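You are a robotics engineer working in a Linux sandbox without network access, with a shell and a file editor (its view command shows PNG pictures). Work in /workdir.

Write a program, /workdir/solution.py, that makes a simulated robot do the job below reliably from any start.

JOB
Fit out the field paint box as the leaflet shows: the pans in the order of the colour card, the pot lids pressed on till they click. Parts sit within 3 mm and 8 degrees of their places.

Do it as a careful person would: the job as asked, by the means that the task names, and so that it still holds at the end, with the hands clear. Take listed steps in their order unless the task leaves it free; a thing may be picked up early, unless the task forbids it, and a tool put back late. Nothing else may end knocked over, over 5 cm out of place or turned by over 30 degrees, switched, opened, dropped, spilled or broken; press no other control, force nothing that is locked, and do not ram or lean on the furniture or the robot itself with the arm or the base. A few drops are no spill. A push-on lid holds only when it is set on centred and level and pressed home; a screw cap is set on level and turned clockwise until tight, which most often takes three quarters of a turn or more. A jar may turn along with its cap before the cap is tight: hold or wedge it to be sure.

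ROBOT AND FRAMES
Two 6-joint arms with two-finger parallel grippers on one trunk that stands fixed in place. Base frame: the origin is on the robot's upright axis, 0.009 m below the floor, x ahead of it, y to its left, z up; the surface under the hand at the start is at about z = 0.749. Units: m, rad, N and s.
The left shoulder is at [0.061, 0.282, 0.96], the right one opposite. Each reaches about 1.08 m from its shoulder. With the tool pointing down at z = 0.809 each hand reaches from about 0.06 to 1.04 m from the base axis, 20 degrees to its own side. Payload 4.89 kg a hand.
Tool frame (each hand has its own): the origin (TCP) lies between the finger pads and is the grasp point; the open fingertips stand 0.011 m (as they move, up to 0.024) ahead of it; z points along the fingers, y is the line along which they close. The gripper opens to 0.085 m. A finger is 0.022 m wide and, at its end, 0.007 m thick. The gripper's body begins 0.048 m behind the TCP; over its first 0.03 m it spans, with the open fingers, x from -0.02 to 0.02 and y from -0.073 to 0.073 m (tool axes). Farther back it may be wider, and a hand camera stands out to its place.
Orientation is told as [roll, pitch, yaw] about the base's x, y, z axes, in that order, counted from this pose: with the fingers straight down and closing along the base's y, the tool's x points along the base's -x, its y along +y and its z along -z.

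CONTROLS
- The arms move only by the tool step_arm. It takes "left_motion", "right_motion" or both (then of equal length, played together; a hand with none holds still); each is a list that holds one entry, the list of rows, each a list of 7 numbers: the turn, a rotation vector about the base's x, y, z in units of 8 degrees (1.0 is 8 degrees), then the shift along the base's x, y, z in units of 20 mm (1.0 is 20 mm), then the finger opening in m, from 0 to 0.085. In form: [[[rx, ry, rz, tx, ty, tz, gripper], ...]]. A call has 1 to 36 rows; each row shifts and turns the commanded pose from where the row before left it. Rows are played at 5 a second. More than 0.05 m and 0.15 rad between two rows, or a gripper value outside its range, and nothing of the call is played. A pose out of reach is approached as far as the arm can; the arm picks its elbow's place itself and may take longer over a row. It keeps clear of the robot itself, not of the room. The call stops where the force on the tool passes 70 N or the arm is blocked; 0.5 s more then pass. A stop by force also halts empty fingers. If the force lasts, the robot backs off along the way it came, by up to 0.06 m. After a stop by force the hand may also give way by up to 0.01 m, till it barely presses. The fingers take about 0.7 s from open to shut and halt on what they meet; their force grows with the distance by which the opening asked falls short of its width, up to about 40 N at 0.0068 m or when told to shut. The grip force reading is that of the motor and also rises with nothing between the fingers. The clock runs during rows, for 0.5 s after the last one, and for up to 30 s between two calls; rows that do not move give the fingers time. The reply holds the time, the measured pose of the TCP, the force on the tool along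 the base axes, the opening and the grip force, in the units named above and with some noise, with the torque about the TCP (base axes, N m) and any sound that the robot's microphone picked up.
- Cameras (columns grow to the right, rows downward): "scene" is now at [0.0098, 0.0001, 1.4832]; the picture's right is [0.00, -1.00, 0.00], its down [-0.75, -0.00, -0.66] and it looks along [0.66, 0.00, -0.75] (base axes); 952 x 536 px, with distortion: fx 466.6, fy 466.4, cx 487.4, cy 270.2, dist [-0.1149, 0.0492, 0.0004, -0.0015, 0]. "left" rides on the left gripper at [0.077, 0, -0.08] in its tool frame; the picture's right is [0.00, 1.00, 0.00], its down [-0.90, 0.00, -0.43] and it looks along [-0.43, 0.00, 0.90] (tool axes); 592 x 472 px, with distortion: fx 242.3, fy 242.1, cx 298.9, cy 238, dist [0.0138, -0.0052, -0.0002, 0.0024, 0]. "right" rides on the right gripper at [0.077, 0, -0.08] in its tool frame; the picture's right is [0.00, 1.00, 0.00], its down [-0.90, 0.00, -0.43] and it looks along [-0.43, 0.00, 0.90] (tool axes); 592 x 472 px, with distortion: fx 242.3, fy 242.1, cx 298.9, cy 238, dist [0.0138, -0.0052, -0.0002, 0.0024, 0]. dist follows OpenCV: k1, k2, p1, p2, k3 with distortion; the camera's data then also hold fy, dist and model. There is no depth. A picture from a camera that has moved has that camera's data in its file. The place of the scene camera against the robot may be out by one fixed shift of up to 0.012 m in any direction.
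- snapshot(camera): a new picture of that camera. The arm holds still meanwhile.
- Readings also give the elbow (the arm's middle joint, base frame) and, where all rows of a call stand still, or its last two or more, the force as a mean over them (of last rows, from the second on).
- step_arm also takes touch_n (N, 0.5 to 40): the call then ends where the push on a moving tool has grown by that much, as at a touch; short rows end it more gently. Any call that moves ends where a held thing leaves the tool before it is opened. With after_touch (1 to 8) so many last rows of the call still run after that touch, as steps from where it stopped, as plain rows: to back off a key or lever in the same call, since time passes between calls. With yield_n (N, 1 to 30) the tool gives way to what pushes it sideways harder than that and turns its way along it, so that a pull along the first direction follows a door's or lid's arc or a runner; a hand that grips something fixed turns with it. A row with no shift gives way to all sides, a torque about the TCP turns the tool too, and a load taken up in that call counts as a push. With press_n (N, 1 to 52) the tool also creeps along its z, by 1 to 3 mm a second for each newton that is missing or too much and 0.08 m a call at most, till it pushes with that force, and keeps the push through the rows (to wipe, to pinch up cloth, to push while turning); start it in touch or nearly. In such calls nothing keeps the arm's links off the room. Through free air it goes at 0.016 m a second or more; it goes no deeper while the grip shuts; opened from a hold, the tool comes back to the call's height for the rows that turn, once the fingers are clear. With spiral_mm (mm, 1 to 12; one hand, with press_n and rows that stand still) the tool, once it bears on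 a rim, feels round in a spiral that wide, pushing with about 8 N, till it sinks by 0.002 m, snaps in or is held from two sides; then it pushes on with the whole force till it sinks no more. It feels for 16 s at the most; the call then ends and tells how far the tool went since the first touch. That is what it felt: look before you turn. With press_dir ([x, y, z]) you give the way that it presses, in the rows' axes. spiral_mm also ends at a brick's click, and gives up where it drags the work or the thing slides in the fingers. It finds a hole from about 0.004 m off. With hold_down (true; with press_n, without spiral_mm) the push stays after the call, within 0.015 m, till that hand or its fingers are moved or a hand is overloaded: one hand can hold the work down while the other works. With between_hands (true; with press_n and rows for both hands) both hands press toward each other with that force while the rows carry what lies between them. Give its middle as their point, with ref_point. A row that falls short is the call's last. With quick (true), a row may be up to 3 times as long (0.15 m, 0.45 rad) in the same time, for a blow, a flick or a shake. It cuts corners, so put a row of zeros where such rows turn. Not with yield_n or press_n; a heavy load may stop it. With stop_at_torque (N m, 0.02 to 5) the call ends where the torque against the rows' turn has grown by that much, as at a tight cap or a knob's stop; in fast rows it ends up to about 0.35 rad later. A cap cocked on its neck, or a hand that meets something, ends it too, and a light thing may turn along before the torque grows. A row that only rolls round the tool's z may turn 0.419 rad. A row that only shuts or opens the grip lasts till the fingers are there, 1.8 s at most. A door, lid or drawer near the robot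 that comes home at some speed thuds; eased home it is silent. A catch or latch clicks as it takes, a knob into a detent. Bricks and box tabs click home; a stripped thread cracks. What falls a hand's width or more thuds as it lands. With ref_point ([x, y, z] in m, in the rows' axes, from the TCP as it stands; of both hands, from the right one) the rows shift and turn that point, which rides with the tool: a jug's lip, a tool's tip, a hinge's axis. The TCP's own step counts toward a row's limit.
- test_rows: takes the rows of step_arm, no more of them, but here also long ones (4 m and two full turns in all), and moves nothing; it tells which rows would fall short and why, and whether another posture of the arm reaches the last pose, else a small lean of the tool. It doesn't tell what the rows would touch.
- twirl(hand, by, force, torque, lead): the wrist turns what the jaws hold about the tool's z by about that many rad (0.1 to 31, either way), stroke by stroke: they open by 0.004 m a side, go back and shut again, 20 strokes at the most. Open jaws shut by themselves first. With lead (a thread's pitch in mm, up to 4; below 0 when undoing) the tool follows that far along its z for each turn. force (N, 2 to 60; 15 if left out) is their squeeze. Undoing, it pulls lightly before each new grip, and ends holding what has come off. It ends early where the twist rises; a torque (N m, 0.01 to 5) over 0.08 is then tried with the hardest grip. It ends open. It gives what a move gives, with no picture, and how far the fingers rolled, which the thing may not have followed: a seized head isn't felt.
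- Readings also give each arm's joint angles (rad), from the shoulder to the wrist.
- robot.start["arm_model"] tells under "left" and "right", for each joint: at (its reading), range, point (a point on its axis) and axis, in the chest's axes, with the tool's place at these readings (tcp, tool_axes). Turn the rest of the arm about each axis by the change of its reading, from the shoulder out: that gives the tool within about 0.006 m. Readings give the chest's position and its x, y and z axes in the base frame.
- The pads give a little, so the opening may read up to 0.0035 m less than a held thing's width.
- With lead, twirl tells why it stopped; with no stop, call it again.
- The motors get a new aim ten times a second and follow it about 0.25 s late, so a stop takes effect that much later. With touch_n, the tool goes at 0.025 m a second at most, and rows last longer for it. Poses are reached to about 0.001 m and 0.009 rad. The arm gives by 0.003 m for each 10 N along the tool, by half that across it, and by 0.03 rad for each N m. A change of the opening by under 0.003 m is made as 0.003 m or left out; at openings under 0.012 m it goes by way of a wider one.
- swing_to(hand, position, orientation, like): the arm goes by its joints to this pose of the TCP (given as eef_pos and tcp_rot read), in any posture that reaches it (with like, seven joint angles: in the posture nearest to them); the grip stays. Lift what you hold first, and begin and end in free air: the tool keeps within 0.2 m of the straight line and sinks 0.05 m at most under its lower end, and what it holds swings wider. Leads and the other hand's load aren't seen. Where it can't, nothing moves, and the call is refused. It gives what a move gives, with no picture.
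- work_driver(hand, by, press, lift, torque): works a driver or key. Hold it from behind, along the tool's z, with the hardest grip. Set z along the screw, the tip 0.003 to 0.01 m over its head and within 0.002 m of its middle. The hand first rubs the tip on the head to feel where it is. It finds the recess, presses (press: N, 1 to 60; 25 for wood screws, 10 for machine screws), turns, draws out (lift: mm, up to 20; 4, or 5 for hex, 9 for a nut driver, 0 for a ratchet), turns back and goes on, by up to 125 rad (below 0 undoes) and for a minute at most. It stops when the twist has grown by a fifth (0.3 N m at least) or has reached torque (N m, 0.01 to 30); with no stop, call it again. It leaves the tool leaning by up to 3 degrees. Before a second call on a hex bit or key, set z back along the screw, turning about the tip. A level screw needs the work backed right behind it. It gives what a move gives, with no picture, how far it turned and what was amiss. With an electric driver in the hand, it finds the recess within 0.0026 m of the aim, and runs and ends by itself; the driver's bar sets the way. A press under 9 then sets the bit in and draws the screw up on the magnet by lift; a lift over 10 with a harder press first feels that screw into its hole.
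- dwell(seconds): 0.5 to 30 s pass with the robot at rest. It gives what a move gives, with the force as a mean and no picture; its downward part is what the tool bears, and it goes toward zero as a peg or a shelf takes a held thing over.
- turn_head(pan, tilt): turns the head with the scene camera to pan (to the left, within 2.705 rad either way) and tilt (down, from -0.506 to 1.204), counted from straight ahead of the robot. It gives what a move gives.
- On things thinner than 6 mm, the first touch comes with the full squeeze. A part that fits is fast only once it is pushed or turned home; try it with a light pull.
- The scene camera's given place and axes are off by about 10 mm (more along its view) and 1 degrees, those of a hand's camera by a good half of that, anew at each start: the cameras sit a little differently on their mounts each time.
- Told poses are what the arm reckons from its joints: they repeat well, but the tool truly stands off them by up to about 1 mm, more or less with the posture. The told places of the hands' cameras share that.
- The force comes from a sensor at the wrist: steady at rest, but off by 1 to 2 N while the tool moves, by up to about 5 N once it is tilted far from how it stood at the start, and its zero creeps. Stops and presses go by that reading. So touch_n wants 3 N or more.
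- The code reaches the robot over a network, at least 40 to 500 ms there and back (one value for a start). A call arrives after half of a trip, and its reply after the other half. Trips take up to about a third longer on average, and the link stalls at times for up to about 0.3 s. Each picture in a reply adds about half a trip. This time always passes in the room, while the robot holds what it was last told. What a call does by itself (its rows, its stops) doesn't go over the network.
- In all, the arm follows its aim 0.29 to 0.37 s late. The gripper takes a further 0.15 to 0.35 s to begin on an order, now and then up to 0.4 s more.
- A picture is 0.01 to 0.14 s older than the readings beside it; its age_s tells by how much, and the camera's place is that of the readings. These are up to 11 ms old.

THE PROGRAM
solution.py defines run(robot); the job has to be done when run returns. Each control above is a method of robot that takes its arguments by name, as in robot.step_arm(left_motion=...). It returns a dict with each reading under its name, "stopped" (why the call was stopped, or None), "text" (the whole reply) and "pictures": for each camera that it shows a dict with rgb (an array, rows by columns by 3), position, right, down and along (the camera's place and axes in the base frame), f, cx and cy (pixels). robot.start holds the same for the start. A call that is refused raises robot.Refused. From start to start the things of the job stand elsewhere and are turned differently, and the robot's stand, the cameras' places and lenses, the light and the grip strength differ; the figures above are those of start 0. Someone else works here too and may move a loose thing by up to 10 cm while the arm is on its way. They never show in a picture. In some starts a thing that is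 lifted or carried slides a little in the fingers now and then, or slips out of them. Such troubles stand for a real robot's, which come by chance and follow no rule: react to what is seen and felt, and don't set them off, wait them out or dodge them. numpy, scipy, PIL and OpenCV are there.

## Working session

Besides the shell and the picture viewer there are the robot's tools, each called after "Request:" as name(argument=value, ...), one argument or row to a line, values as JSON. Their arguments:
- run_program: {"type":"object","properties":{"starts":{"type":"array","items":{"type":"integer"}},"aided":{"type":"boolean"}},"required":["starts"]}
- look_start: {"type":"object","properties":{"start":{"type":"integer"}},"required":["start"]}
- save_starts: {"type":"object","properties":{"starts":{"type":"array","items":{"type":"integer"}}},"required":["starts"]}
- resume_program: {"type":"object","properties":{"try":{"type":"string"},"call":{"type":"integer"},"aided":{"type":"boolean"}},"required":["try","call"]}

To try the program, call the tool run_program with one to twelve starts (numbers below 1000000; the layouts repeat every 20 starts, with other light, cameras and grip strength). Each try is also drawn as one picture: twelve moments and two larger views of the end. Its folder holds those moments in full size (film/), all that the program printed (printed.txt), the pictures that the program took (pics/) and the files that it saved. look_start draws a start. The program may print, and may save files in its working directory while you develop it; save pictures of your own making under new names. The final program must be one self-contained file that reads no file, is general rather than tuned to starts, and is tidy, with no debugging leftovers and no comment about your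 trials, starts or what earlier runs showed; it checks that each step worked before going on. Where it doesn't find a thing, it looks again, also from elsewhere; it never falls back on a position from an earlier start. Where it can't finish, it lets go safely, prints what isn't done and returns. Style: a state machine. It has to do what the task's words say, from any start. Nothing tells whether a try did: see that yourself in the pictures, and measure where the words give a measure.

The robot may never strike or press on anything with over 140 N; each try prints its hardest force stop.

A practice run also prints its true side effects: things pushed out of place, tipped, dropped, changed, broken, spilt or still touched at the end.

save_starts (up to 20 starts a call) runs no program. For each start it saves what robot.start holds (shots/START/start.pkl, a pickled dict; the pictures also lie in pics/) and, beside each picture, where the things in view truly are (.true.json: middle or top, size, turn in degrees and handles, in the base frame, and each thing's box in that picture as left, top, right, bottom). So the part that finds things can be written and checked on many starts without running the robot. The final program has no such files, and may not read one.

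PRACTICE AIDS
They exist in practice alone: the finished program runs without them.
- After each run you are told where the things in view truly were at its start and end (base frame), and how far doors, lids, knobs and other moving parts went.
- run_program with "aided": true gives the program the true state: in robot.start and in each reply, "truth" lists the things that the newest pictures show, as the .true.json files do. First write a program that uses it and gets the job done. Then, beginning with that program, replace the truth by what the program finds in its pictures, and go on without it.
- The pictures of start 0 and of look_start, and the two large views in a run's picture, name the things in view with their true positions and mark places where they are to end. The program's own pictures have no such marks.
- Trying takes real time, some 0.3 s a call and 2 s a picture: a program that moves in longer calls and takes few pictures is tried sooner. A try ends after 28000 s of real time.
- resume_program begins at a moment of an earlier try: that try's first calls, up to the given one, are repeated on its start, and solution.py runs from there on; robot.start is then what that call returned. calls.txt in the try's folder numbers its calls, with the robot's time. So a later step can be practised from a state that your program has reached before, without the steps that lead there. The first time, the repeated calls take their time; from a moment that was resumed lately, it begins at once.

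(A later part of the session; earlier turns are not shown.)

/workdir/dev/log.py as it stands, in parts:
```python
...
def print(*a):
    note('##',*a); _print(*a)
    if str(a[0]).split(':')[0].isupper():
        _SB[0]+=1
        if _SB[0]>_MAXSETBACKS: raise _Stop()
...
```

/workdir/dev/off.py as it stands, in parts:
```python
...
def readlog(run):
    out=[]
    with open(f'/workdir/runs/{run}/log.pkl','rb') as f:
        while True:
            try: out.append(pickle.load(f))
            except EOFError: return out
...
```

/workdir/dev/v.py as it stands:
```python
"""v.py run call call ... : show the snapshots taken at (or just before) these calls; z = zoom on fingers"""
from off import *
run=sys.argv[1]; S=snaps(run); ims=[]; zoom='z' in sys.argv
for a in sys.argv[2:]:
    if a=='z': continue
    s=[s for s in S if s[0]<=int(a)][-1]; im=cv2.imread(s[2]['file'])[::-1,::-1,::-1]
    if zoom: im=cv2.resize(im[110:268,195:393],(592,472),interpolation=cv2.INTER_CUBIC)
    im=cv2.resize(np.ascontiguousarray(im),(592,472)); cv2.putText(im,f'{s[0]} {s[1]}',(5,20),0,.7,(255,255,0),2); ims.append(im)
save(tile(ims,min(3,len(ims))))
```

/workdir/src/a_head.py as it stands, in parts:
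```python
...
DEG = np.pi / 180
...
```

View /workdir/runs/013_start2/film.png

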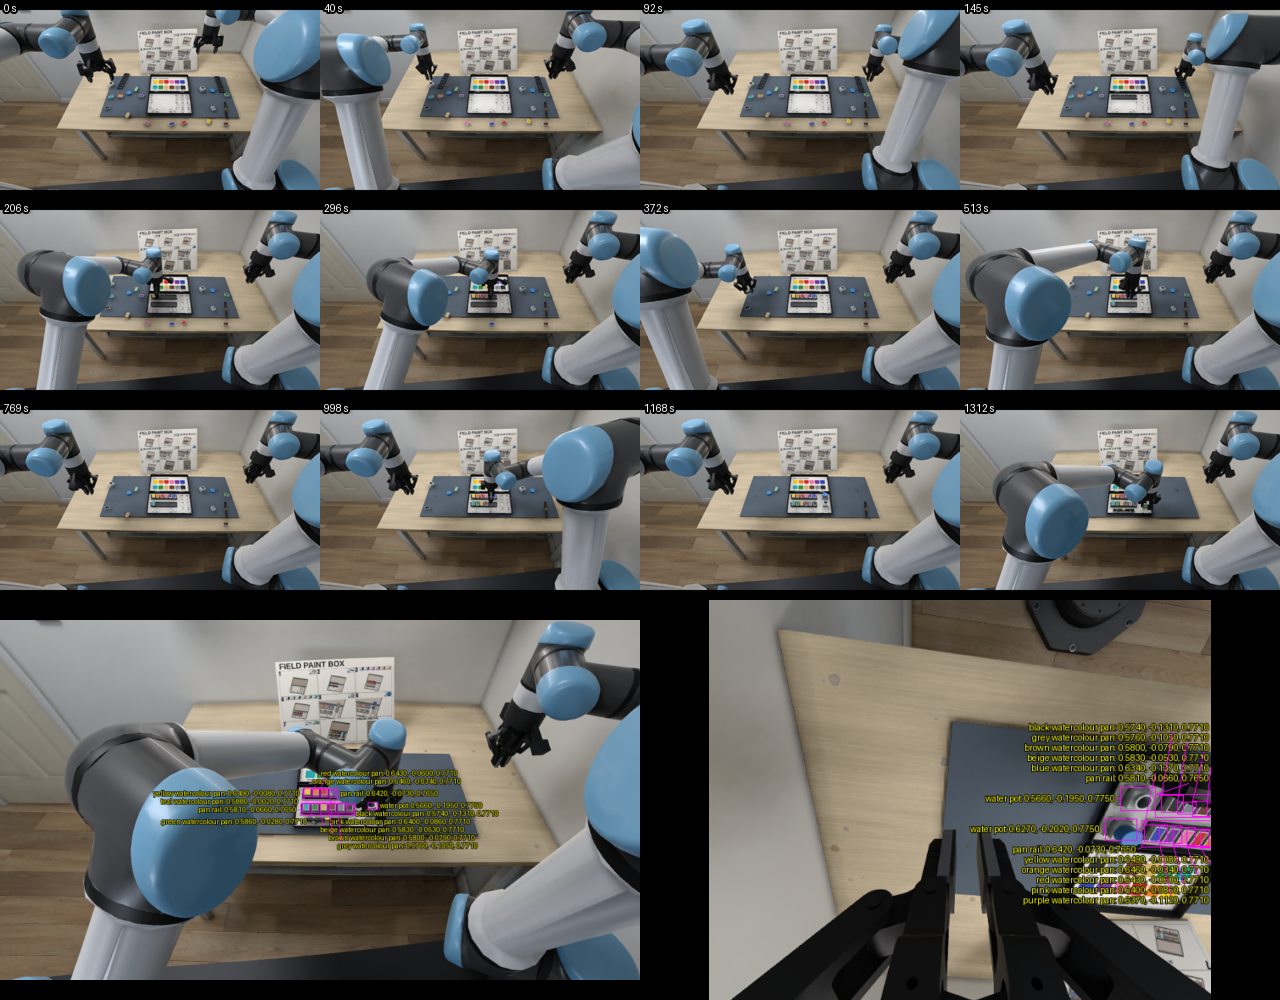

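```bash
cd /workdir && sed 's/stopped in row.*/STOP/' runs/013_start8/notes.txt | grep -E '^[0-9]|heard' | cut -c1-200 | awk '$1>250 || /heard/ || /lowered|nudge|check|##/'
```

```text
82 lowered [-0.08 0.34 -0.15] [-1.20 -0.30 0.20] STOP
85 check 0.93 [-0.04 -0.06 -0.10 0.03 0.00 0.08]
97 lowered [-0.25 0.08 -0.51] [-0.10 0.30 -0.30] STOP
100 check 0.95 [-0.10 -0.01 -0.40 0.00 -0.22 -0.01]
111 lowered [0.02 0.20 -0.90] [-0.40 0.10 0.10] STOP
114 check 0.97 [0.36 -0.57 -0.21 -1.00 0.11 0.34]
126 lowered [0.43 0.02 0.33] [0.30 -1.10 1.10] STOP
129 check 0.98 [0.30 -0.13 -0.06 -0.14 0.10 0.27]
141 lowered [0.52 -0.12 -0.37] [-0.90 -0.70 4.40] None
144 check 0.98 [0.36 -0.43 0.04 0.56 -0.00 0.06]
156 lowered [-0.12 0.52 -1.12] [-0.40 -0.20 4.10] None
159 check 0.98 [0.09 -0.50 -0.16 -0.52 -0.14 0.14]
170 lowered [0.19 0.41 -1.33] [-0.60 -0.10 5.10] None
173 check 1.00 [0.39 -0.52 -0.16 -0.09 -0.10 0.08]
185 lowered [0.26 -0.12 -0.85] [-0.20 -0.30 1.60] STOP
188 check 0.98 [0.16 -0.59 -0.07 0.05 0.13 -0.01]
200 lowered [0.22 0.44 -0.97] [0.10 -1.20 1.00] STOP
203 check 0.85 [0.44 0.16 0.32 3.58 -0.02 -0.01]
215 lowered [0.21 -0.01 -0.27] [0.30 0.30 1.20] STOP
218 check 0.97 [0.32 -0.41 0.07 0.76 -0.19 -0.14]
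230 lowered [0.08 -0.10 -1.20] [0.90 -0.70 0.80] STOP
233 check 0.98 [0.38 -0.60 -0.14 0.04 0.02 0.21]
245 lowered [0.34 -0.00 -0.80] [0.60 -0.30 0.50] STOP
248 check 0.98 [0.41 -0.41 0.09 0.48 -0.17 0.17]
251 pre 1.00 [0.04 -0.21 0.03] 0.10
253 gripped 0.00 21.00 [-0.10 -0.30 0.30] [0.14 -0.40 0.07]
257 in hand 0.94 [-0.03 0.21 -0.02 0.05 -0.83 -0.15]
257 seat 0.87 [0.23 -0.34 -0.05] -0.00
259 lowered [-0.10 -0.20 -0.82] [0.10 -0.10 1.10] STOP
262 seat 0.95 [0.32 -0.34 0.00] -0.02
262 check 0.97 [0.13 -0.45 0.01 0.01 -0.04 -0.31]
263 plan pan 12 of the card right 0.39 yaw -86.87 lean 0.00  0
265 pre 1.00 [0.12 0.90 0.02] 0.46
267 gripped 0.00 16.60 [-0.90 -0.40 0.60] [1.48 0.01 -0.23]
271 in hand 0.96 [-1.34 0.26 -0.10 0.03 -0.39 -0.06]
271 seat 0.68 [0.28 -0.05 0.01] 0.07
273 lowered [-0.15 0.13 -1.02] [-0.90 -1.10 3.40] None
276 seat 0.95 [0.52 -2.43 -0.01] 0.10
276 check 0.97 [0.03 1.73 0.14 0.33 0.07 0.08]
277 plan far pot right 0.00 yaw 23.30 lean 0.00  0
279 pre 0.82 [0.27 0.20 -0.05] 0.10
281 gripped -0.10 17.90 [-0.40 -0.30 -0.30] [0.07 -0.44 0.35]
285 in hand 0.82 [-0.31 0.12 0.09 -0.00 0.44 0.06]
285 seat 0.99 [0.19 0.32 0.38] 0.08
286 lowered [-0.13 0.25 9.06] [-0.10 -0.50 3.10] STOP
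288 ## INSERT: the fingers do not hold the pot
302 found pot 0.89 [45.84 -96.41 13.96] 0.00
303 plan far pot right 0.00 yaw -2.41 lean 0.00  0
305 pre 0.78 [-0.07 -0.22 -0.02] 0.59
307 gripped -0.10 17.00 [-0.30 -0.20 -0.10] [-0.78 -0.30 0.14]
311 in hand 0.81 [0.15 0.31 0.21 0.06 0.33 0.11]
311 seat 1.00 [0.12 0.05 0.33] 0.03
313 lowered [-0.43 -0.25 -0.40] [-0.80 -0.50 0.40] STOP
316 seat 0.99 [0.14 0.31 0.57] 0.07
316 check 0.72 [0.34 -0.15 -0.42 -0.84 -1.88 -0.73]
318 plan near pot left 0.00 yaw -9.02 lean 0.00  0
320 pre 0.84 [0.01 0.05 -0.06] 0.06
322 gripped -0.10 16.80 [0.70 -1.30 0.30] [-0.10 0.01 -0.61]
326 in hand 0.80 [-0.54 0.28 0.34 0.15 -0.08 -0.33]
326 seat 1.00 [-0.22 -0.49 0.08] -0.12
328 lowered [-0.18 0.34 -0.73] [0.50 -1.40 0.90] STOP
331 seat 1.00 [0.02 -0.54 0.12] -0.13
331 check 0.81 [-0.19 -0.70 0.01 -0.76 0.35 0.69]
333 plan lid of the far pot right 0.00 yaw 0.34 lean 0.00  0
335 pre 0.96 [0.24 0.10 0.03] 0.07
337 gripped -0.10 17.60 [-0.10 -0.20 -0.20] [0.08 0.16 0.28]
341 in hand 0.84 [-0.49 0.24 -0.11 0.09 1.08 0.00]
341 seat 0.68 [0.44 0.45 0.01] -1.62
343 lowered [0.19 -0.34 5.43] [-0.20 -0.90 0.40] STOP
344 nudge [0.35 0.06 4.53] [-2.10 -1.90 11.90]
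348 lid touch [0.12 -0.60 -4.37] [-0.50 -0.80 0.40]
349 press 20 [-0.38 -0.30 -6.37] t: 601.7
heard: snap
350 press 35 [-0.28 -0.20 -6.77] t: 604.5
351 press 52 [0.12 -0.10 -7.47] t: 607.2
351 ## PRESS_LID: the lid did not click
354 ## SEARCH: the right arm STOP
653 plan lid of the far pot left 0.00 yaw -0.15 lean 0.00  0
655 pre 1.00 [-0.06 0.31 0.08] 0.75
657 gripped 0.60 17.40 [1.30 -0.30 0.40] [-0.06 -0.41 -0.41]
661 in hand 0.85 [-0.89 -0.38 0.47 -0.03 -1.73 -0.01]
661 seat 0.86 [-0.21 -1.47 -0.03] 0.84
663 lowered [0.38 0.10 8.55] [0.20 -1.20 1.10] STOP
666 in hand 0.89 [0.32 0.06 -0.52 0.01 2.06 -0.02]
666 seat 0.49 [-0.33 -1.86 -0.01] 2.49
666 ## INSERT: the place of the lid of the far pot is not where it was
682 plan brush right 0.03 yaw -2.08 lean 0.00  0
684 pre 0.81 [0.90 -0.15 -0.09] 0.43
686 gripped 0.30 18.80 [-0.90 -0.80 -0.30] [0.39 0.29 -0.02]
690 in hand 0.78 [-0.26 0.03 -0.47 -0.00 0.36 -0.18]
690 seat 0.94 [1.02 0.77 0.28] 0.01
692 lowered [0.17 -0.17 4.07] [-1.30 -0.70 0.50] STOP
693 nudge [-0.03 -0.03 0.27] [-2.70 -2.70 10.00]
696 seat 0.97 [0.79 0.77 0.24] -0.03
696 check 0.84 [0.12 -0.04 0.38 -0.36 -0.00 0.08]
698 plan eraser left 2.66 yaw 88.20 lean 0.00  0
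700 pre 0.98 [0.39 -0.35 -0.06] 0.12
702 gripped -0.80 10.60 [0.10 -1.00 3.20] [0.06 -0.64 0.69]
706 in hand 0.84 [0.12 -0.56 -0.32 -0.00 5.83 0.03]
706 seat 1.00 [0.21 -0.73 0.07] 0.00
707 lowered [-0.12 -0.05 23.30] [-0.30 -0.70 0.00] STOP
709 ## INSERT: the fingers do not hold the eraser
724 found eraser 0.96 [-60.15 -96.40 5.37] 0.00
725 plan eraser right 2.85 yaw -2.79 lean 0.00  0
727 pre 0.91 [1.46 -0.73 0.05] 0.43
729 gripped -0.80 10.00 [-1.20 -0.30 0.40] [0.01 0.59 0.20]
733 in hand 0.75 [-0.35 -0.07 0.18 -0.02 0.51 0.06]
733 seat 1.00 [0.43 -0.24 0.18] 0.07
735 lowered [1.07 0.47 -2.04] [-0.50 -0.90 0.20] STOP
738 seat 1.00 [0.34 -0.35 0.18] 0.02
738 check 0.81 [0.43 -0.48 0.36 -1.15 -0.01 0.40]
749 ## Not done: lid of the far pot, lid of the near pot
749 ## real 1038 cpu 371
```

```bash
cd /workdir/dev && python3 v.py 013_start2 z 223 546 650 720 725 729 735 741 747
```

```text
(no output)
```

View /workdir/tmp/a.png

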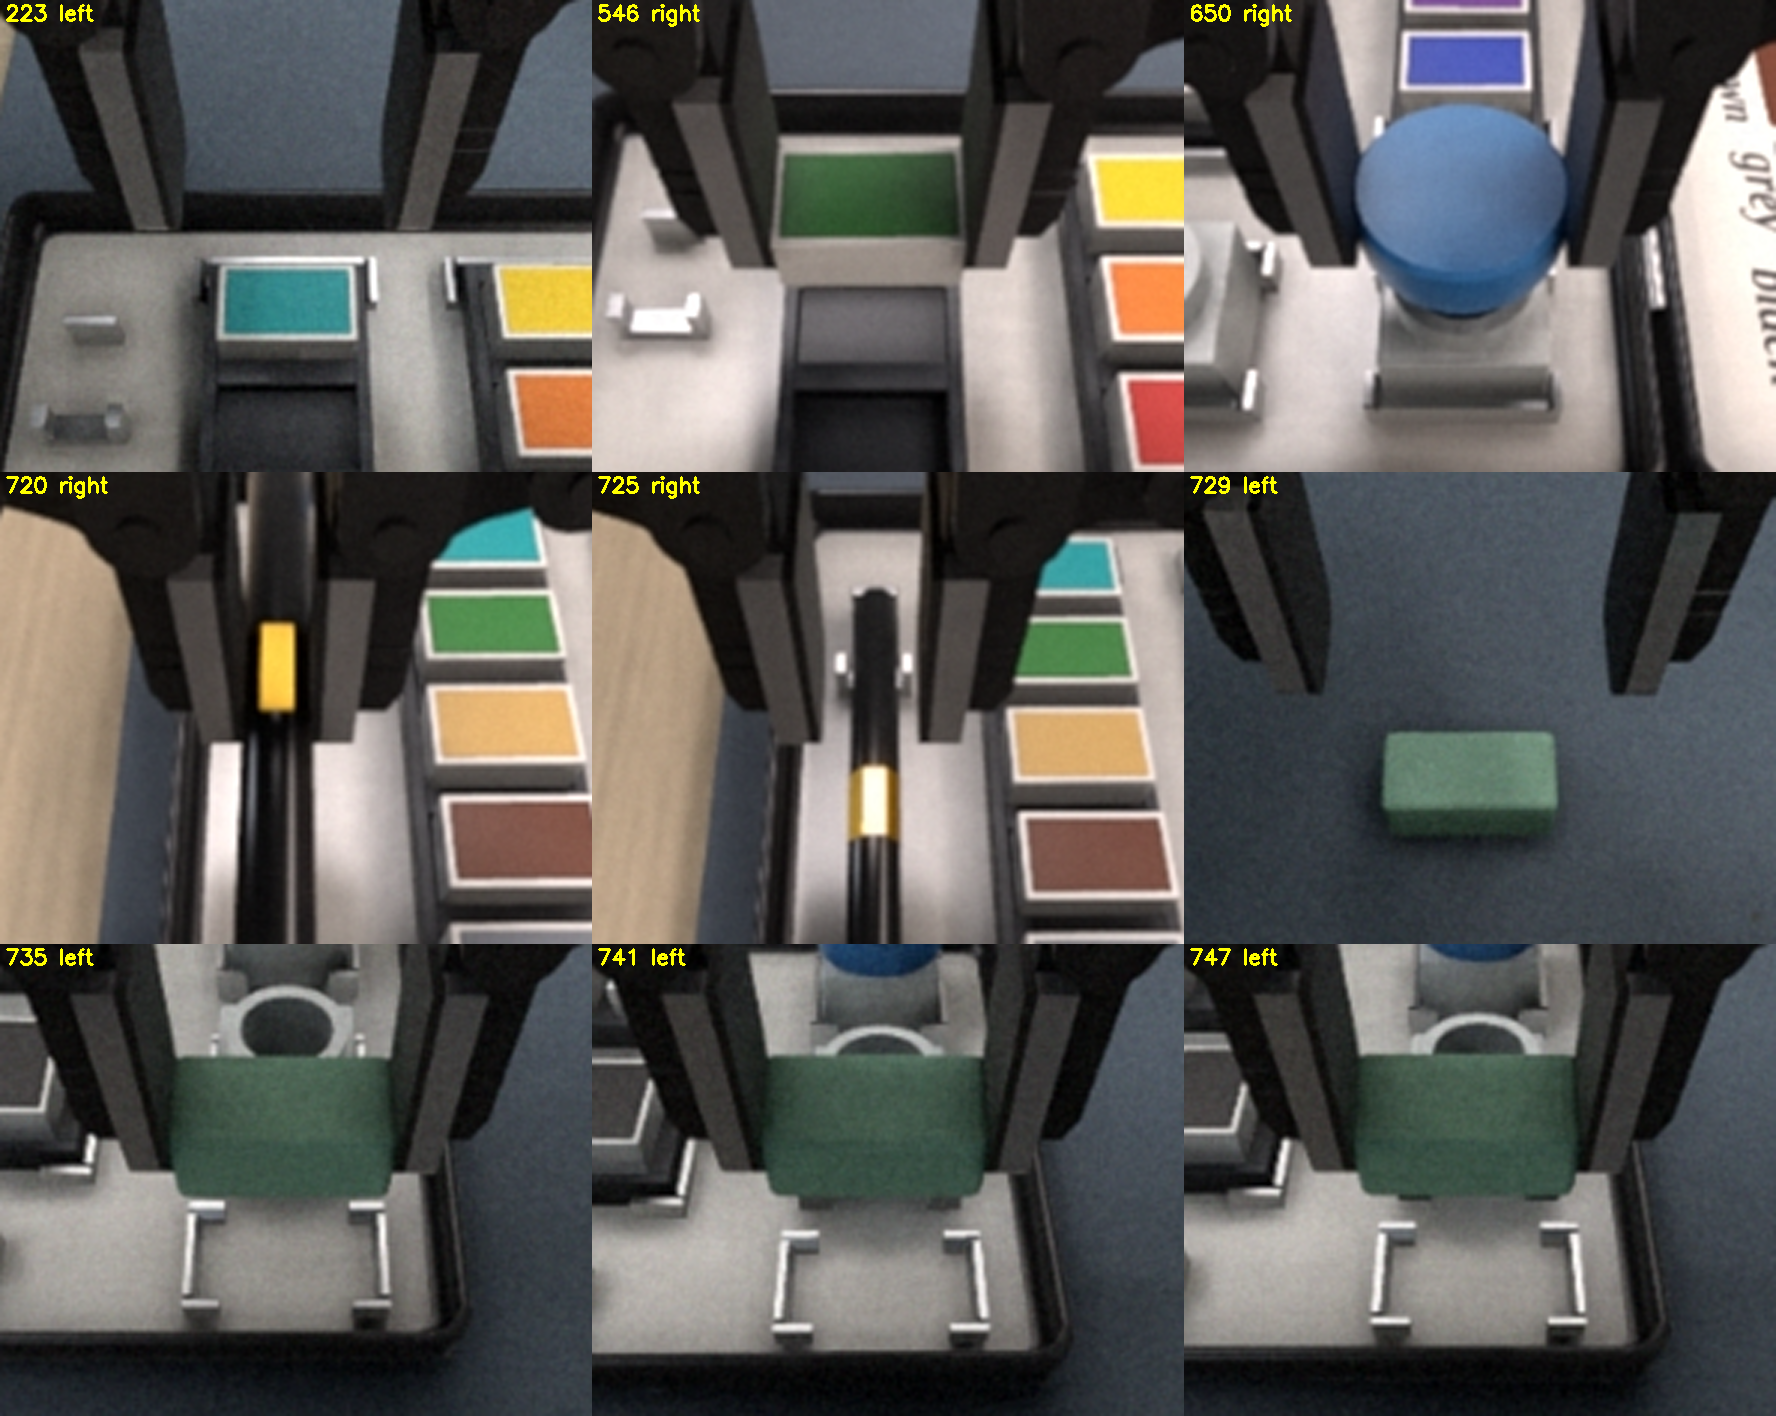

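```bash
cd /workdir/dev && cat > c.py <<'E'
"""c.py run a-b ... : calls in brief"""
from off import *
L=readlog(sys.argv[1])
for r in sys.argv[2:]:
    a,b=map(int,r.split('-'))
    for n in range(a,min(b+1,len(L))):
        name,kw,rep=L[n]
        h=next((k[:-7] for k in kw if k.endswith('_motion')),None)
        if name=='step_arm' and isinstance(rep,dict):
            rows=np.array(kw[h+'_motion'][0])
            print(n,h[0],len(rows),'d',rows[:,3:6].sum(0)*20,'op',round(rows[-1,6]*1000,1),{k:v for k,v in kw.items() if 'motion' not in k},'t',rep['t'],'pos',np.array(rep[h+'_eef_pos'])*1000,'rot',(np.array(rep[h+'_tcp_rot'])/DEG).round(1),'F',rep[h+'_contact_force'],'w',round(rep[h+'_gripper_width']*1000,1),rep[h+'_gripper_force'],(rep['stopped'] or '').split(';')[0][11:],[l for l in rep['text'].split('\n') if l.startswith('heard')] or '')
        else: print(n,name,rep if isinstance(rep,str) else rep['text'][:100] if name=='test_rows' else '')
E
python3 c.py 013_start8 280-289 342-355 691-693 701-710 728-737; python3 c.py 013_start2 178-182 651-660 730-750; python3 -c "
from off import *
L=readlog('013_start8'); print(L[349][2].keys())"
```

```text
280 r 13 d [  0.25   0.32 -45.  ] op 41.0 {'touch_n': 6} t 483.9 pos [ 674.6 -225.9  786.7] rot [ 0.   0.2 23. ] F [-0.3, -1.0, -0.2] w 41.3 0.2  
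281 r 3 d [0. 0. 0.] op 28.0 {} t 485.6 pos [ 674.6 -226.   786.7] rot [ 0.3  0.  23.4] F [-0.4, -0.3, -0.3] w 31.9 17.9  
282 r 5 d [ 0.    0.   40.29] op 28.0 {} t 487.4 pos [ 674.2 -226.   826.6] rot [ 0.3  0.  23.4] F [-0.1, -0.4, -1.0] w 31.9 17.5  
283 test_rows every row is in reach
284 r 11 d [-100.76  138.2    -0.01] op 28.0 {} t 490.5 pos [573.7 -87.  826.4] rot [ 0.3 -0.1 87.8] F [-0.5, -0.5, -0.7] w 31.9 17.5  
285 snapshot 
286 r 8 d [  0.27  -0.49 -25.41] op 28.0 {'touch_n': 6} t 492.7 pos [573.8 -87.6 802.2] rot [ 0.3 -0.5 88.3] F [-0.1, -0.5, 3.1] w 28.1 1.2 row 8 (right hand): the held thing left the tool 
287 r 5 d [ 0.    0.   40.04] op 28.0 {} t 494.4 pos [573.7 -87.7 842.1] rot [ 0.3 -0.5 88.3] F [-0.9, -0.5, -0.8] w 28.1 1.3  
288 r 3 d [-0.02 -0.49  0.05] op 28.0 {} t 495.8 pos [573.7 -88.8 842. ] rot [ 0.3 -0.6 87.8] F [-1.0, 0.0, -0.5] w 28.1 1.8  
289 r 3 d [0. 0. 0.] op 36.0 {} t 497.6 pos [573.7 -88.8 842.1] rot [ 0.3 -0.5 87.8] F [-0.8, 0.0, -0.3] w 36.0 0.0  
342 r 6 d [  0.75  -0.32 -11.12] op 29.0 {'touch_n': 6} t 587.1 pos [574.9 -88.7 813.3] rot [ 0.7 -1.2 85.5] F [-0.8, -0.2, -0.1] w 32.9 17.4  
343 r 14 d [ -0.13   0.31 -11.11] op 29.0 {'touch_n': 5} t 589.4 pos [574.9 -88.5 810.5] rot [ 0.7 -1.2 85.5] F [-0.2, -0.9, 0.4] w 32.9 17.5 row 8 (right hand): the force on the tool changed by as much as was asked 
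344 r 6 d [0. 0. 0.] op 29.0 {'press_n': 10, 'yield_n': 2} t 591.3 pos [575.1 -88.1 809.6] rot [ 0.8 -1.2 85.4] F [-2.1, -1.9, 11.9] w 32.9 17.7  
345 r 3 d [0. 0. 0.] op 37.0 {} t 593.5 pos [575.1 -88.2 809.8] rot [ 0.7 -1.2 85.5] F [0.1, -1.0, 0.1] w 37.2 0.1  
346 r 4 d [-0.62  0.5  16.07] op 37.0 {} t 595.0 pos [574.2 -87.4 821.3] rot [ 0.1  0.3 85.5] F [-0.5, -0.3, -0.7] w 37.2 0.0  
347 r 3 d [0. 0. 0.] op 13.0 {} t 597.0 pos [574.2 -87.5 821.3] rot [ 0.1  0.3 85.5] F [-0.3, -0.3, -0.5] w 13.2 0.0  
348 r 6 d [ 0.28 -0.2  -5.63] op 13.0 {'touch_n': 4} t 599.0 pos [574.6 -88.2 815.3] rot [ 0.1  0.3 85.5] F [-0.5, -0.8, 0.4] w 13.2 0.1  
349 r 10 d [0. 0. 0.] op 13.0 {'press_n': 20} t 601.7 pos [574.1 -87.9 813.3] rot [ 0.  -0.2 85.5] F [-5.1, -3.1, 19.4] w 9.6 4.5  ['heard: snap']
350 r 10 d [0. 0. 0.] op 13.0 {'press_n': 35} t 604.5 pos [574.2 -87.8 812.9] rot [-0.1 -0.1 85.5] F [-8.8, -4.9, 35.3] w 9.6 4.4  
351 r 10 d [0. 0. 0.] op 13.0 {'press_n': 52} t 607.2 pos [574.6 -87.7 812.2] rot [-0.1 -0.3 85.5] F [-12.2, -4.6, 51.6] w 10.3 6.8  
352 r 3 d [ 0.    0.   19.67] op 13.0 {} t 608.6 pos [574.6 -87.7 813.2] rot [ 0.  -0.2 85.4] F [-2.8, -2.1, 8.9] w 8.9 2.1  
353 test_rows every row is in reach
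354 r 12 d [ -2.77 -26.9   57.8 ] op 13.0 {} t 610.0 pos [573.4 -96.1 825.5] rot [-0.1  3.  68.1] F [0.1, -0.2, -0.7] w 13.2 0.0 row 3 (right hand): the held thing left the tool 
355 r 3 d [0. 0. 0.] op 13.0 {} t 611.4 pos [573.5 -96.  825.5] rot [-0.2  3.  68.2] F [-0.1, -0.1, -0.9] w 13.2 0.1  
691 r 9 d [  1.1    0.08 -29.53] op 7.0 {'touch_n': 6} t 1127.5 pos [474.9  46.7 794.6] rot [ 0.1  0.  87.7] F [-0.2, -1.2, -0.1] w 11.3 19.3  
692 r 13 d [ -0.32   0.2  -10.89] op 7.0 {'touch_n': 5} t 1129.7 pos [474.5  46.9 790.9] rot [ 0.2 -0.4 87.7] F [-1.3, -0.7, 0.5] w 11.3 19.0 row 8 (right hand): the force on the tool changed by as much as was asked 
693 r 6 d [0. 0. 0.] op 7.0 {'press_n': 10, 'yield_n': 2} t 1131.7 pos [474.3  47.  787.1] rot [ 0.2 -0.5 87.8] F [-2.7, -2.7, 10.0] w 11.3 18.8  
701 l 13 d [  0.94  -1.46 -45.29] op 47.0 {'touch_n': 6} t 1147.3 pos [623.4 427.4 776.2] rot [-0.1  0.1 88. ] F [0.9, -0.9, 1.9] w 47.3 0.1  
702 l 3 d [0. 0. 0.] op 34.0 {} t 1149.1 pos [623.4 427.3 776.4] rot [-0.1 -0.4 88. ] F [0.1, -1.0, 3.2] w 37.2 10.6  
703 l 5 d [ 0.    0.   55.52] op 34.0 {} t 1150.8 pos [623.4 427.4 830.8] rot [-0.1 -0.4 88. ] F [0.5, -0.6, -0.2] w 37.2 10.0  
704 test_rows every row is in reach
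705 l 14 d [-155.72 -511.02    0.23] op 34.0 {} t 1154.5 pos [467.1 -83.7 831.2] rot [-0.1 -0.6 -2. ] F [-0.3, -0.4, 0.7] w 37.2 11.1  
706 snapshot 
707 l 10 d [ -2.02   0.03 -32.35] op 34.0 {'touch_n': 6} t 1156.1 pos [465.8 -83.8 814.3] rot [ 0.2 -5.  -2. ] F [-0.3, -0.7, 0.0] w 33.6 0.2 row 5 (left hand): the held thing left the tool 
708 l 4 d [ 0.    0.   26.66] op 34.0 {} t 1157.7 pos [465.7 -83.6 840.9] rot [ 0.2 -5.1 -2. ] F [-0.5, -0.7, 0.3] w 33.6 0.3  
709 l 3 d [-0.6   0.87 -0.37] op 34.0 {} t 1159.0 pos [465.5 -82.7 840.8] rot [-0.4 -6.1 -1.9] F [0.5, -0.5, -0.5] w 33.6 0.0  
710 l 3 d [0. 0. 0.] op 42.0 {} t 1160.8 pos [465.5 -82.7 840.8] rot [-0.4 -6.1 -1.9] F [0.4, -0.5, -0.5] w 41.5 0.2  
728 r 13 d [  1.32  -0.71 -45.13] op 43.0 {'touch_n': 6} t 1195.9 pos [469.6 -84.1 789.1] rot [ 0.1 -0.2 -2.3] F [-1.3, -0.3, 0.4] w 43.2 0.0  
729 r 3 d [0. 0. 0.] op 34.0 {} t 1197.5 pos [469.6 -84.1 789.3] rot [ 0.1 -0.2 -2.3] F [-1.2, -0.3, 0.4] w 37.2 10.0  
730 r 5 d [ 0.    0.   41.82] op 34.0 {} t 1199.9 pos [469.5 -84.2 830.1] rot [ 0.2  0.2 -2.3] F [-0.5, -0.3, -0.3] w 37.2 11.0  
731 test_rows every row is in reach
732 r 3 d [-1.26  0.68  0.37] op 34.0 {} t 1201.3 pos [468.3 -84.4 831.2] rot [ 0.2 -0.3 -2.3] F [-0.9, -0.7, -1.0] w 37.2 11.8  
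733 snapshot 
734 r 9 d [ -0.15   0.25 -31.8 ] op 34.0 {'touch_n': 6} t 1204.2 pos [468.4 -83.6 799. ] rot [ 0.1 -0.7 -1.8] F [-0.8, -0.8, -0.7] w 37.2 11.6  
735 r 13 d [ -0.13  -0.08 -10.88] op 34.0 {'touch_n': 5} t 1207.4 pos [469.1 -83.3 789.2] rot [ 0.1 -0.9 -1.9] F [-0.5, -0.9, 0.2] w 37.2 11.3 row 13 (right hand): the force on the tool changed by as much as was asked 
736 r 3 d [0. 0. 0.] op 42.0 {} t 1209.2 pos [469.1 -83.3 789.2] rot [ 0.1 -0.9 -1.9] F [-0.9, -0.8, -0.3] w 42.5 0.1  
737 r 5 d [-0.72 -0.07 44.99] op 42.0 {} t 1211.0 pos [468.7 -83.5 834.6] rot [ 0.2 -0.9 -1.9] F [-0.6, -1.0, -0.8] w 42.5 0.0  
178 snapshot 
179 r 12 d [ -0.33  -0.77 -44.94] op 39.0 {'touch_n': 6} t 311.6 pos [444.8 -97.5 777.5] rot [ 0.3  0.  11. ] F [-0.5, -0.1, 0.2] w 39.1 0.1  
180 r 3 d [0. 0. 0.] op 26.0 {} t 313.5 pos [444.8 -97.4 777.6] rot [ 0.3  0.  11. ] F [-0.6, -0.2, 0.1] w 25.8 0.1  
181 r 3 d [0. 0. 0.] op 34.0 {} t 315.1 pos [444.8 -97.4 777.6] rot [ 0.3  0.  11. ] F [-0.5, 0.0, 0.1] w 34.0 0.1  
182 r 5 d [ 0.    0.   42.06] op 34.0 {} t 317.0 pos [444.6 -97.6 819.3] rot [ 0.3  0.  11. ] F [-0.9, -0.4, -0.5] w 34.0 0.1  
651 r 6 d [ -0.03  -1.54 -10.72] op 29.0 {'touch_n': 6} t 1115.0 pos [ 627.  -203.6  816.8] rot [ 0.  -1.5 85.3] F [0.8, 0.8, 1.1] w 34.0 23.5  
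652 r 14 d [ -0.13  -0.11 -11.23] op 29.0 {'touch_n': 5} t 1118.5 pos [ 627.3 -203.6  808.4] rot [ 0.  -1.5 85.3] F [0.6, 1.0, 1.4] w 34.0 24.3 row 14 (right hand): the force on the tool changed by as much as was asked 
653 r 3 d [0. 0. 0.] op 37.0 {} t 1120.6 pos [ 627.2 -203.6  808.4] rot [ 0.  -1.5 85.3] F [0.4, 0.8, 0.6] w 37.1 0.1  
654 r 4 d [ 0.06  0.93 15.53] op 37.0 {} t 1122.2 pos [ 627.3 -202.6  823.9] rot [ 0.  -0.1 85.3] F [0.5, 0.4, 0.1] w 37.1 0.1  
655 r 3 d [0. 0. 0.] op 13.0 {} t 1124.0 pos [ 627.3 -202.6  823.9] rot [ 0.  -0.1 85.3] F [0.4, 0.7, -0.1] w 13.3 0.0  
656 r 9 d [ 0.03 -0.04 -9.99] op 13.0 {'touch_n': 4} t 1126.0 pos [ 627.3 -202.3  818.5] rot [ 0.  -0.1 85.3] F [0.8, 1.0, 1.4] w 13.3 0.1 row 6 (right hand): the force on the tool changed by as much as was asked 
657 r 10 d [0. 0. 0.] op 13.0 {'press_n': 20} t 1128.8 pos [ 627.9 -202.4  818.1] rot [-0.2 -0.2 85.3] F [-1.7, 1.7, 18.9] w 13.3 0.9  
658 r 10 d [0. 0. 0.] op 13.0 {'press_n': 35} t 1131.6 pos [ 628.2 -201.9  816.4] rot [-0.1  0.  85.2] F [-6.9, -0.6, 34.0] w 11.9 6.9  ['heard: snap']
659 r 10 d [0. 0. 0.] op 13.0 {'press_n': 52} t 1134.5 pos [ 628.3 -201.7  816.1] rot [-0.3 -0.2 85.3] F [-11.0, -0.2, 53.7] w 11.9 7.2  
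660 r 3 d [ 0.    0.   13.96] op 13.0 {} t 1135.9 pos [ 629.2 -201.9  817.3] rot [-0.3 -0.3 85.3] F [1.1, 0.6, 2.9] w 13.3 0.0 row 3 (right hand): the held thing left the tool 
730 l 13 d [ -0.12   0.49 -45.01] op 47.0 {'touch_n': 6} t 1271.9 pos [726.7 102.8 785.4] rot [ 0.   0.  73.5] F [-0.6, 0.5, 1.7] w 46.9 0.1  
731 l 3 d [0. 0. 0.] op 34.0 {} t 1274.3 pos [726.7 102.7 785.7] rot [ 0.   0.  73.5] F [-1.0, 0.6, 1.4] w 36.7 15.9  
732 l 5 d [ 0.    0.   45.86] op 34.0 {} t 1276.1 pos [726.4 102.5 831.8] rot [ 0.   0.  73.5] F [-1.0, 0.2, 0.2] w 36.7 15.6  
733 test_rows every row is in reach
734 l 12 d [-204.88 -292.71   -0.21] op 34.0 {} t 1279.7 pos [ 521.5 -190.1  831.6] rot [ 0.   0.  -6.2] F [-0.1, 0.6, 0.7] w 36.7 16.2  
735 snapshot 
736 l 10 d [ -1.98   1.18 -32.56] op 34.0 {'touch_n': 6} t 1283.0 pos [ 520.1 -189.   799.1] rot [-0.1 -8.  -6.3] F [-1.4, 0.5, 0.8] w 36.7 16.2  
737 l 14 d [ -0.26   0.05 -11.09] op 34.0 {'touch_n': 5} t 1285.8 pos [ 519.2 -188.7  793.8] rot [-0.1 -7.5 -6.3] F [-0.8, 1.0, 0.7] w 36.7 16.3 row 10 (left hand): the force on the tool changed by as much as was asked 
738 l 6 d [0. 0. 0.] op 34.0 {'press_n': 10, 'yield_n': 2} t 1287.8 pos [ 518.9 -188.9  792.8] rot [-0.2 -7.8 -6.2] F [-2.6, 2.8, 8.1] w 36.7 16.4  
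739 l 4 d [ 0.    0.   38.07] op 34.0 {} t 1289.5 pos [ 518.8 -188.8  826.8] rot [-0.1 -7.6 -6.3] F [-0.7, 0.3, 0.0] w 36.7 16.0  
740 l 3 d [0.38 0.01 4.04] op 34.0 {} t 1290.9 pos [ 519.2 -188.9  830.8] rot [-0.1 -8.1 -6.8] F [-0.9, 0.4, 0.0] w 36.7 15.8  
741 snapshot 
742 l 10 d [  0.61   0.29 -32.6 ] op 34.0 {'touch_n': 6} t 1294.2 pos [ 519.7 -188.7  798.8] rot [-0.1 -6.1 -6.3] F [-0.6, -0.1, 1.3] w 36.7 15.7  
743 l 14 d [  0.05   0.07 -11.29] op 34.0 {'touch_n': 5} t 1297.1 pos [ 519.4 -188.6  793.2] rot [-0.1 -6.1 -6.3] F [-1.1, -0.9, 1.7] w 36.7 15.6 row 11 (left hand): the force on the tool changed by as much as was asked 
744 l 6 d [0. 0. 0.] op 34.0 {'press_n': 10, 'yield_n': 2} t 1299.1 pos [ 519.5 -188.9  792. ] rot [-0.1 -6.1 -6.3] F [-2.4, 0.0, 7.1] w 36.7 16.6  
745 l 4 d [ 0.    0.   38.19] op 34.0 {} t 1300.7 pos [ 519.3 -188.6  827.4] rot [-0.1 -6.1 -6.3] F [-1.0, -0.1, -0.5] w 36.7 16.0  
746 l 3 d [0.26 0.29 2.76] op 34.0 {} t 1302.2 pos [ 520.4 -187.8  830.4] rot [-0.1 -6.1 -6.3] F [-0.6, 0.0, -0.2] w 36.7 16.2  
747 snapshot 
748 l 10 d [  0.67  -0.41 -32.25] op 34.0 {'touch_n': 6} t 1305.5 pos [ 520.2 -189.   797.8] rot [-0.1 -6.1 -6.3] F [-0.9, 0.3, 1.0] w 36.7 15.9  
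749 l 13 d [  0.22   0.27 -10.89] op 34.0 {'touch_n': 5} t 1307.8 pos [ 520.1 -188.9  793.5] rot [-0.1 -6.1 -6.3] F [-1.4, 0.4, 1.3] w 36.7 16.1 row 8 (left hand): the force on the tool changed by as much as was asked 
750 l 6 d [0. 0. 0.] op 34.0 {'press_n': 10, 'yield_n': 2} t 1309.9 pos [ 519.8 -188.7  792.8] rot [-0.2 -6.  -6.3] F [-4.9, 0.5, 8.9] w 36.7 15.7  
dict_keys(['stopped', 'text', 't', 'left_eef_pos', 'left_tcp_rot', 'left_contact_force', 'left_mean force', 'left_wrist_torque', 'left_gripper_width', 'left_gripper_force', 'left_joint angles', 'left_elbow', 'right_eef_pos', 'right_tcp_rot', 'right_contact_force', 'right_mean force', 'right_wrist_torque', 'right_gripper_width', 'right_gripper_force', 'right_joint angles', 'right_elbow', "right joints allow a turn about the tool's z of", 'chest position', 'chest axes', 'head pan, tilt', 'heard', 'pictures'])
```

```bash
cd /workdir/dev && python3 v.py 013_start8 z 276 285 341 700 706 727 733 738 741
```

```text
(no output)
```

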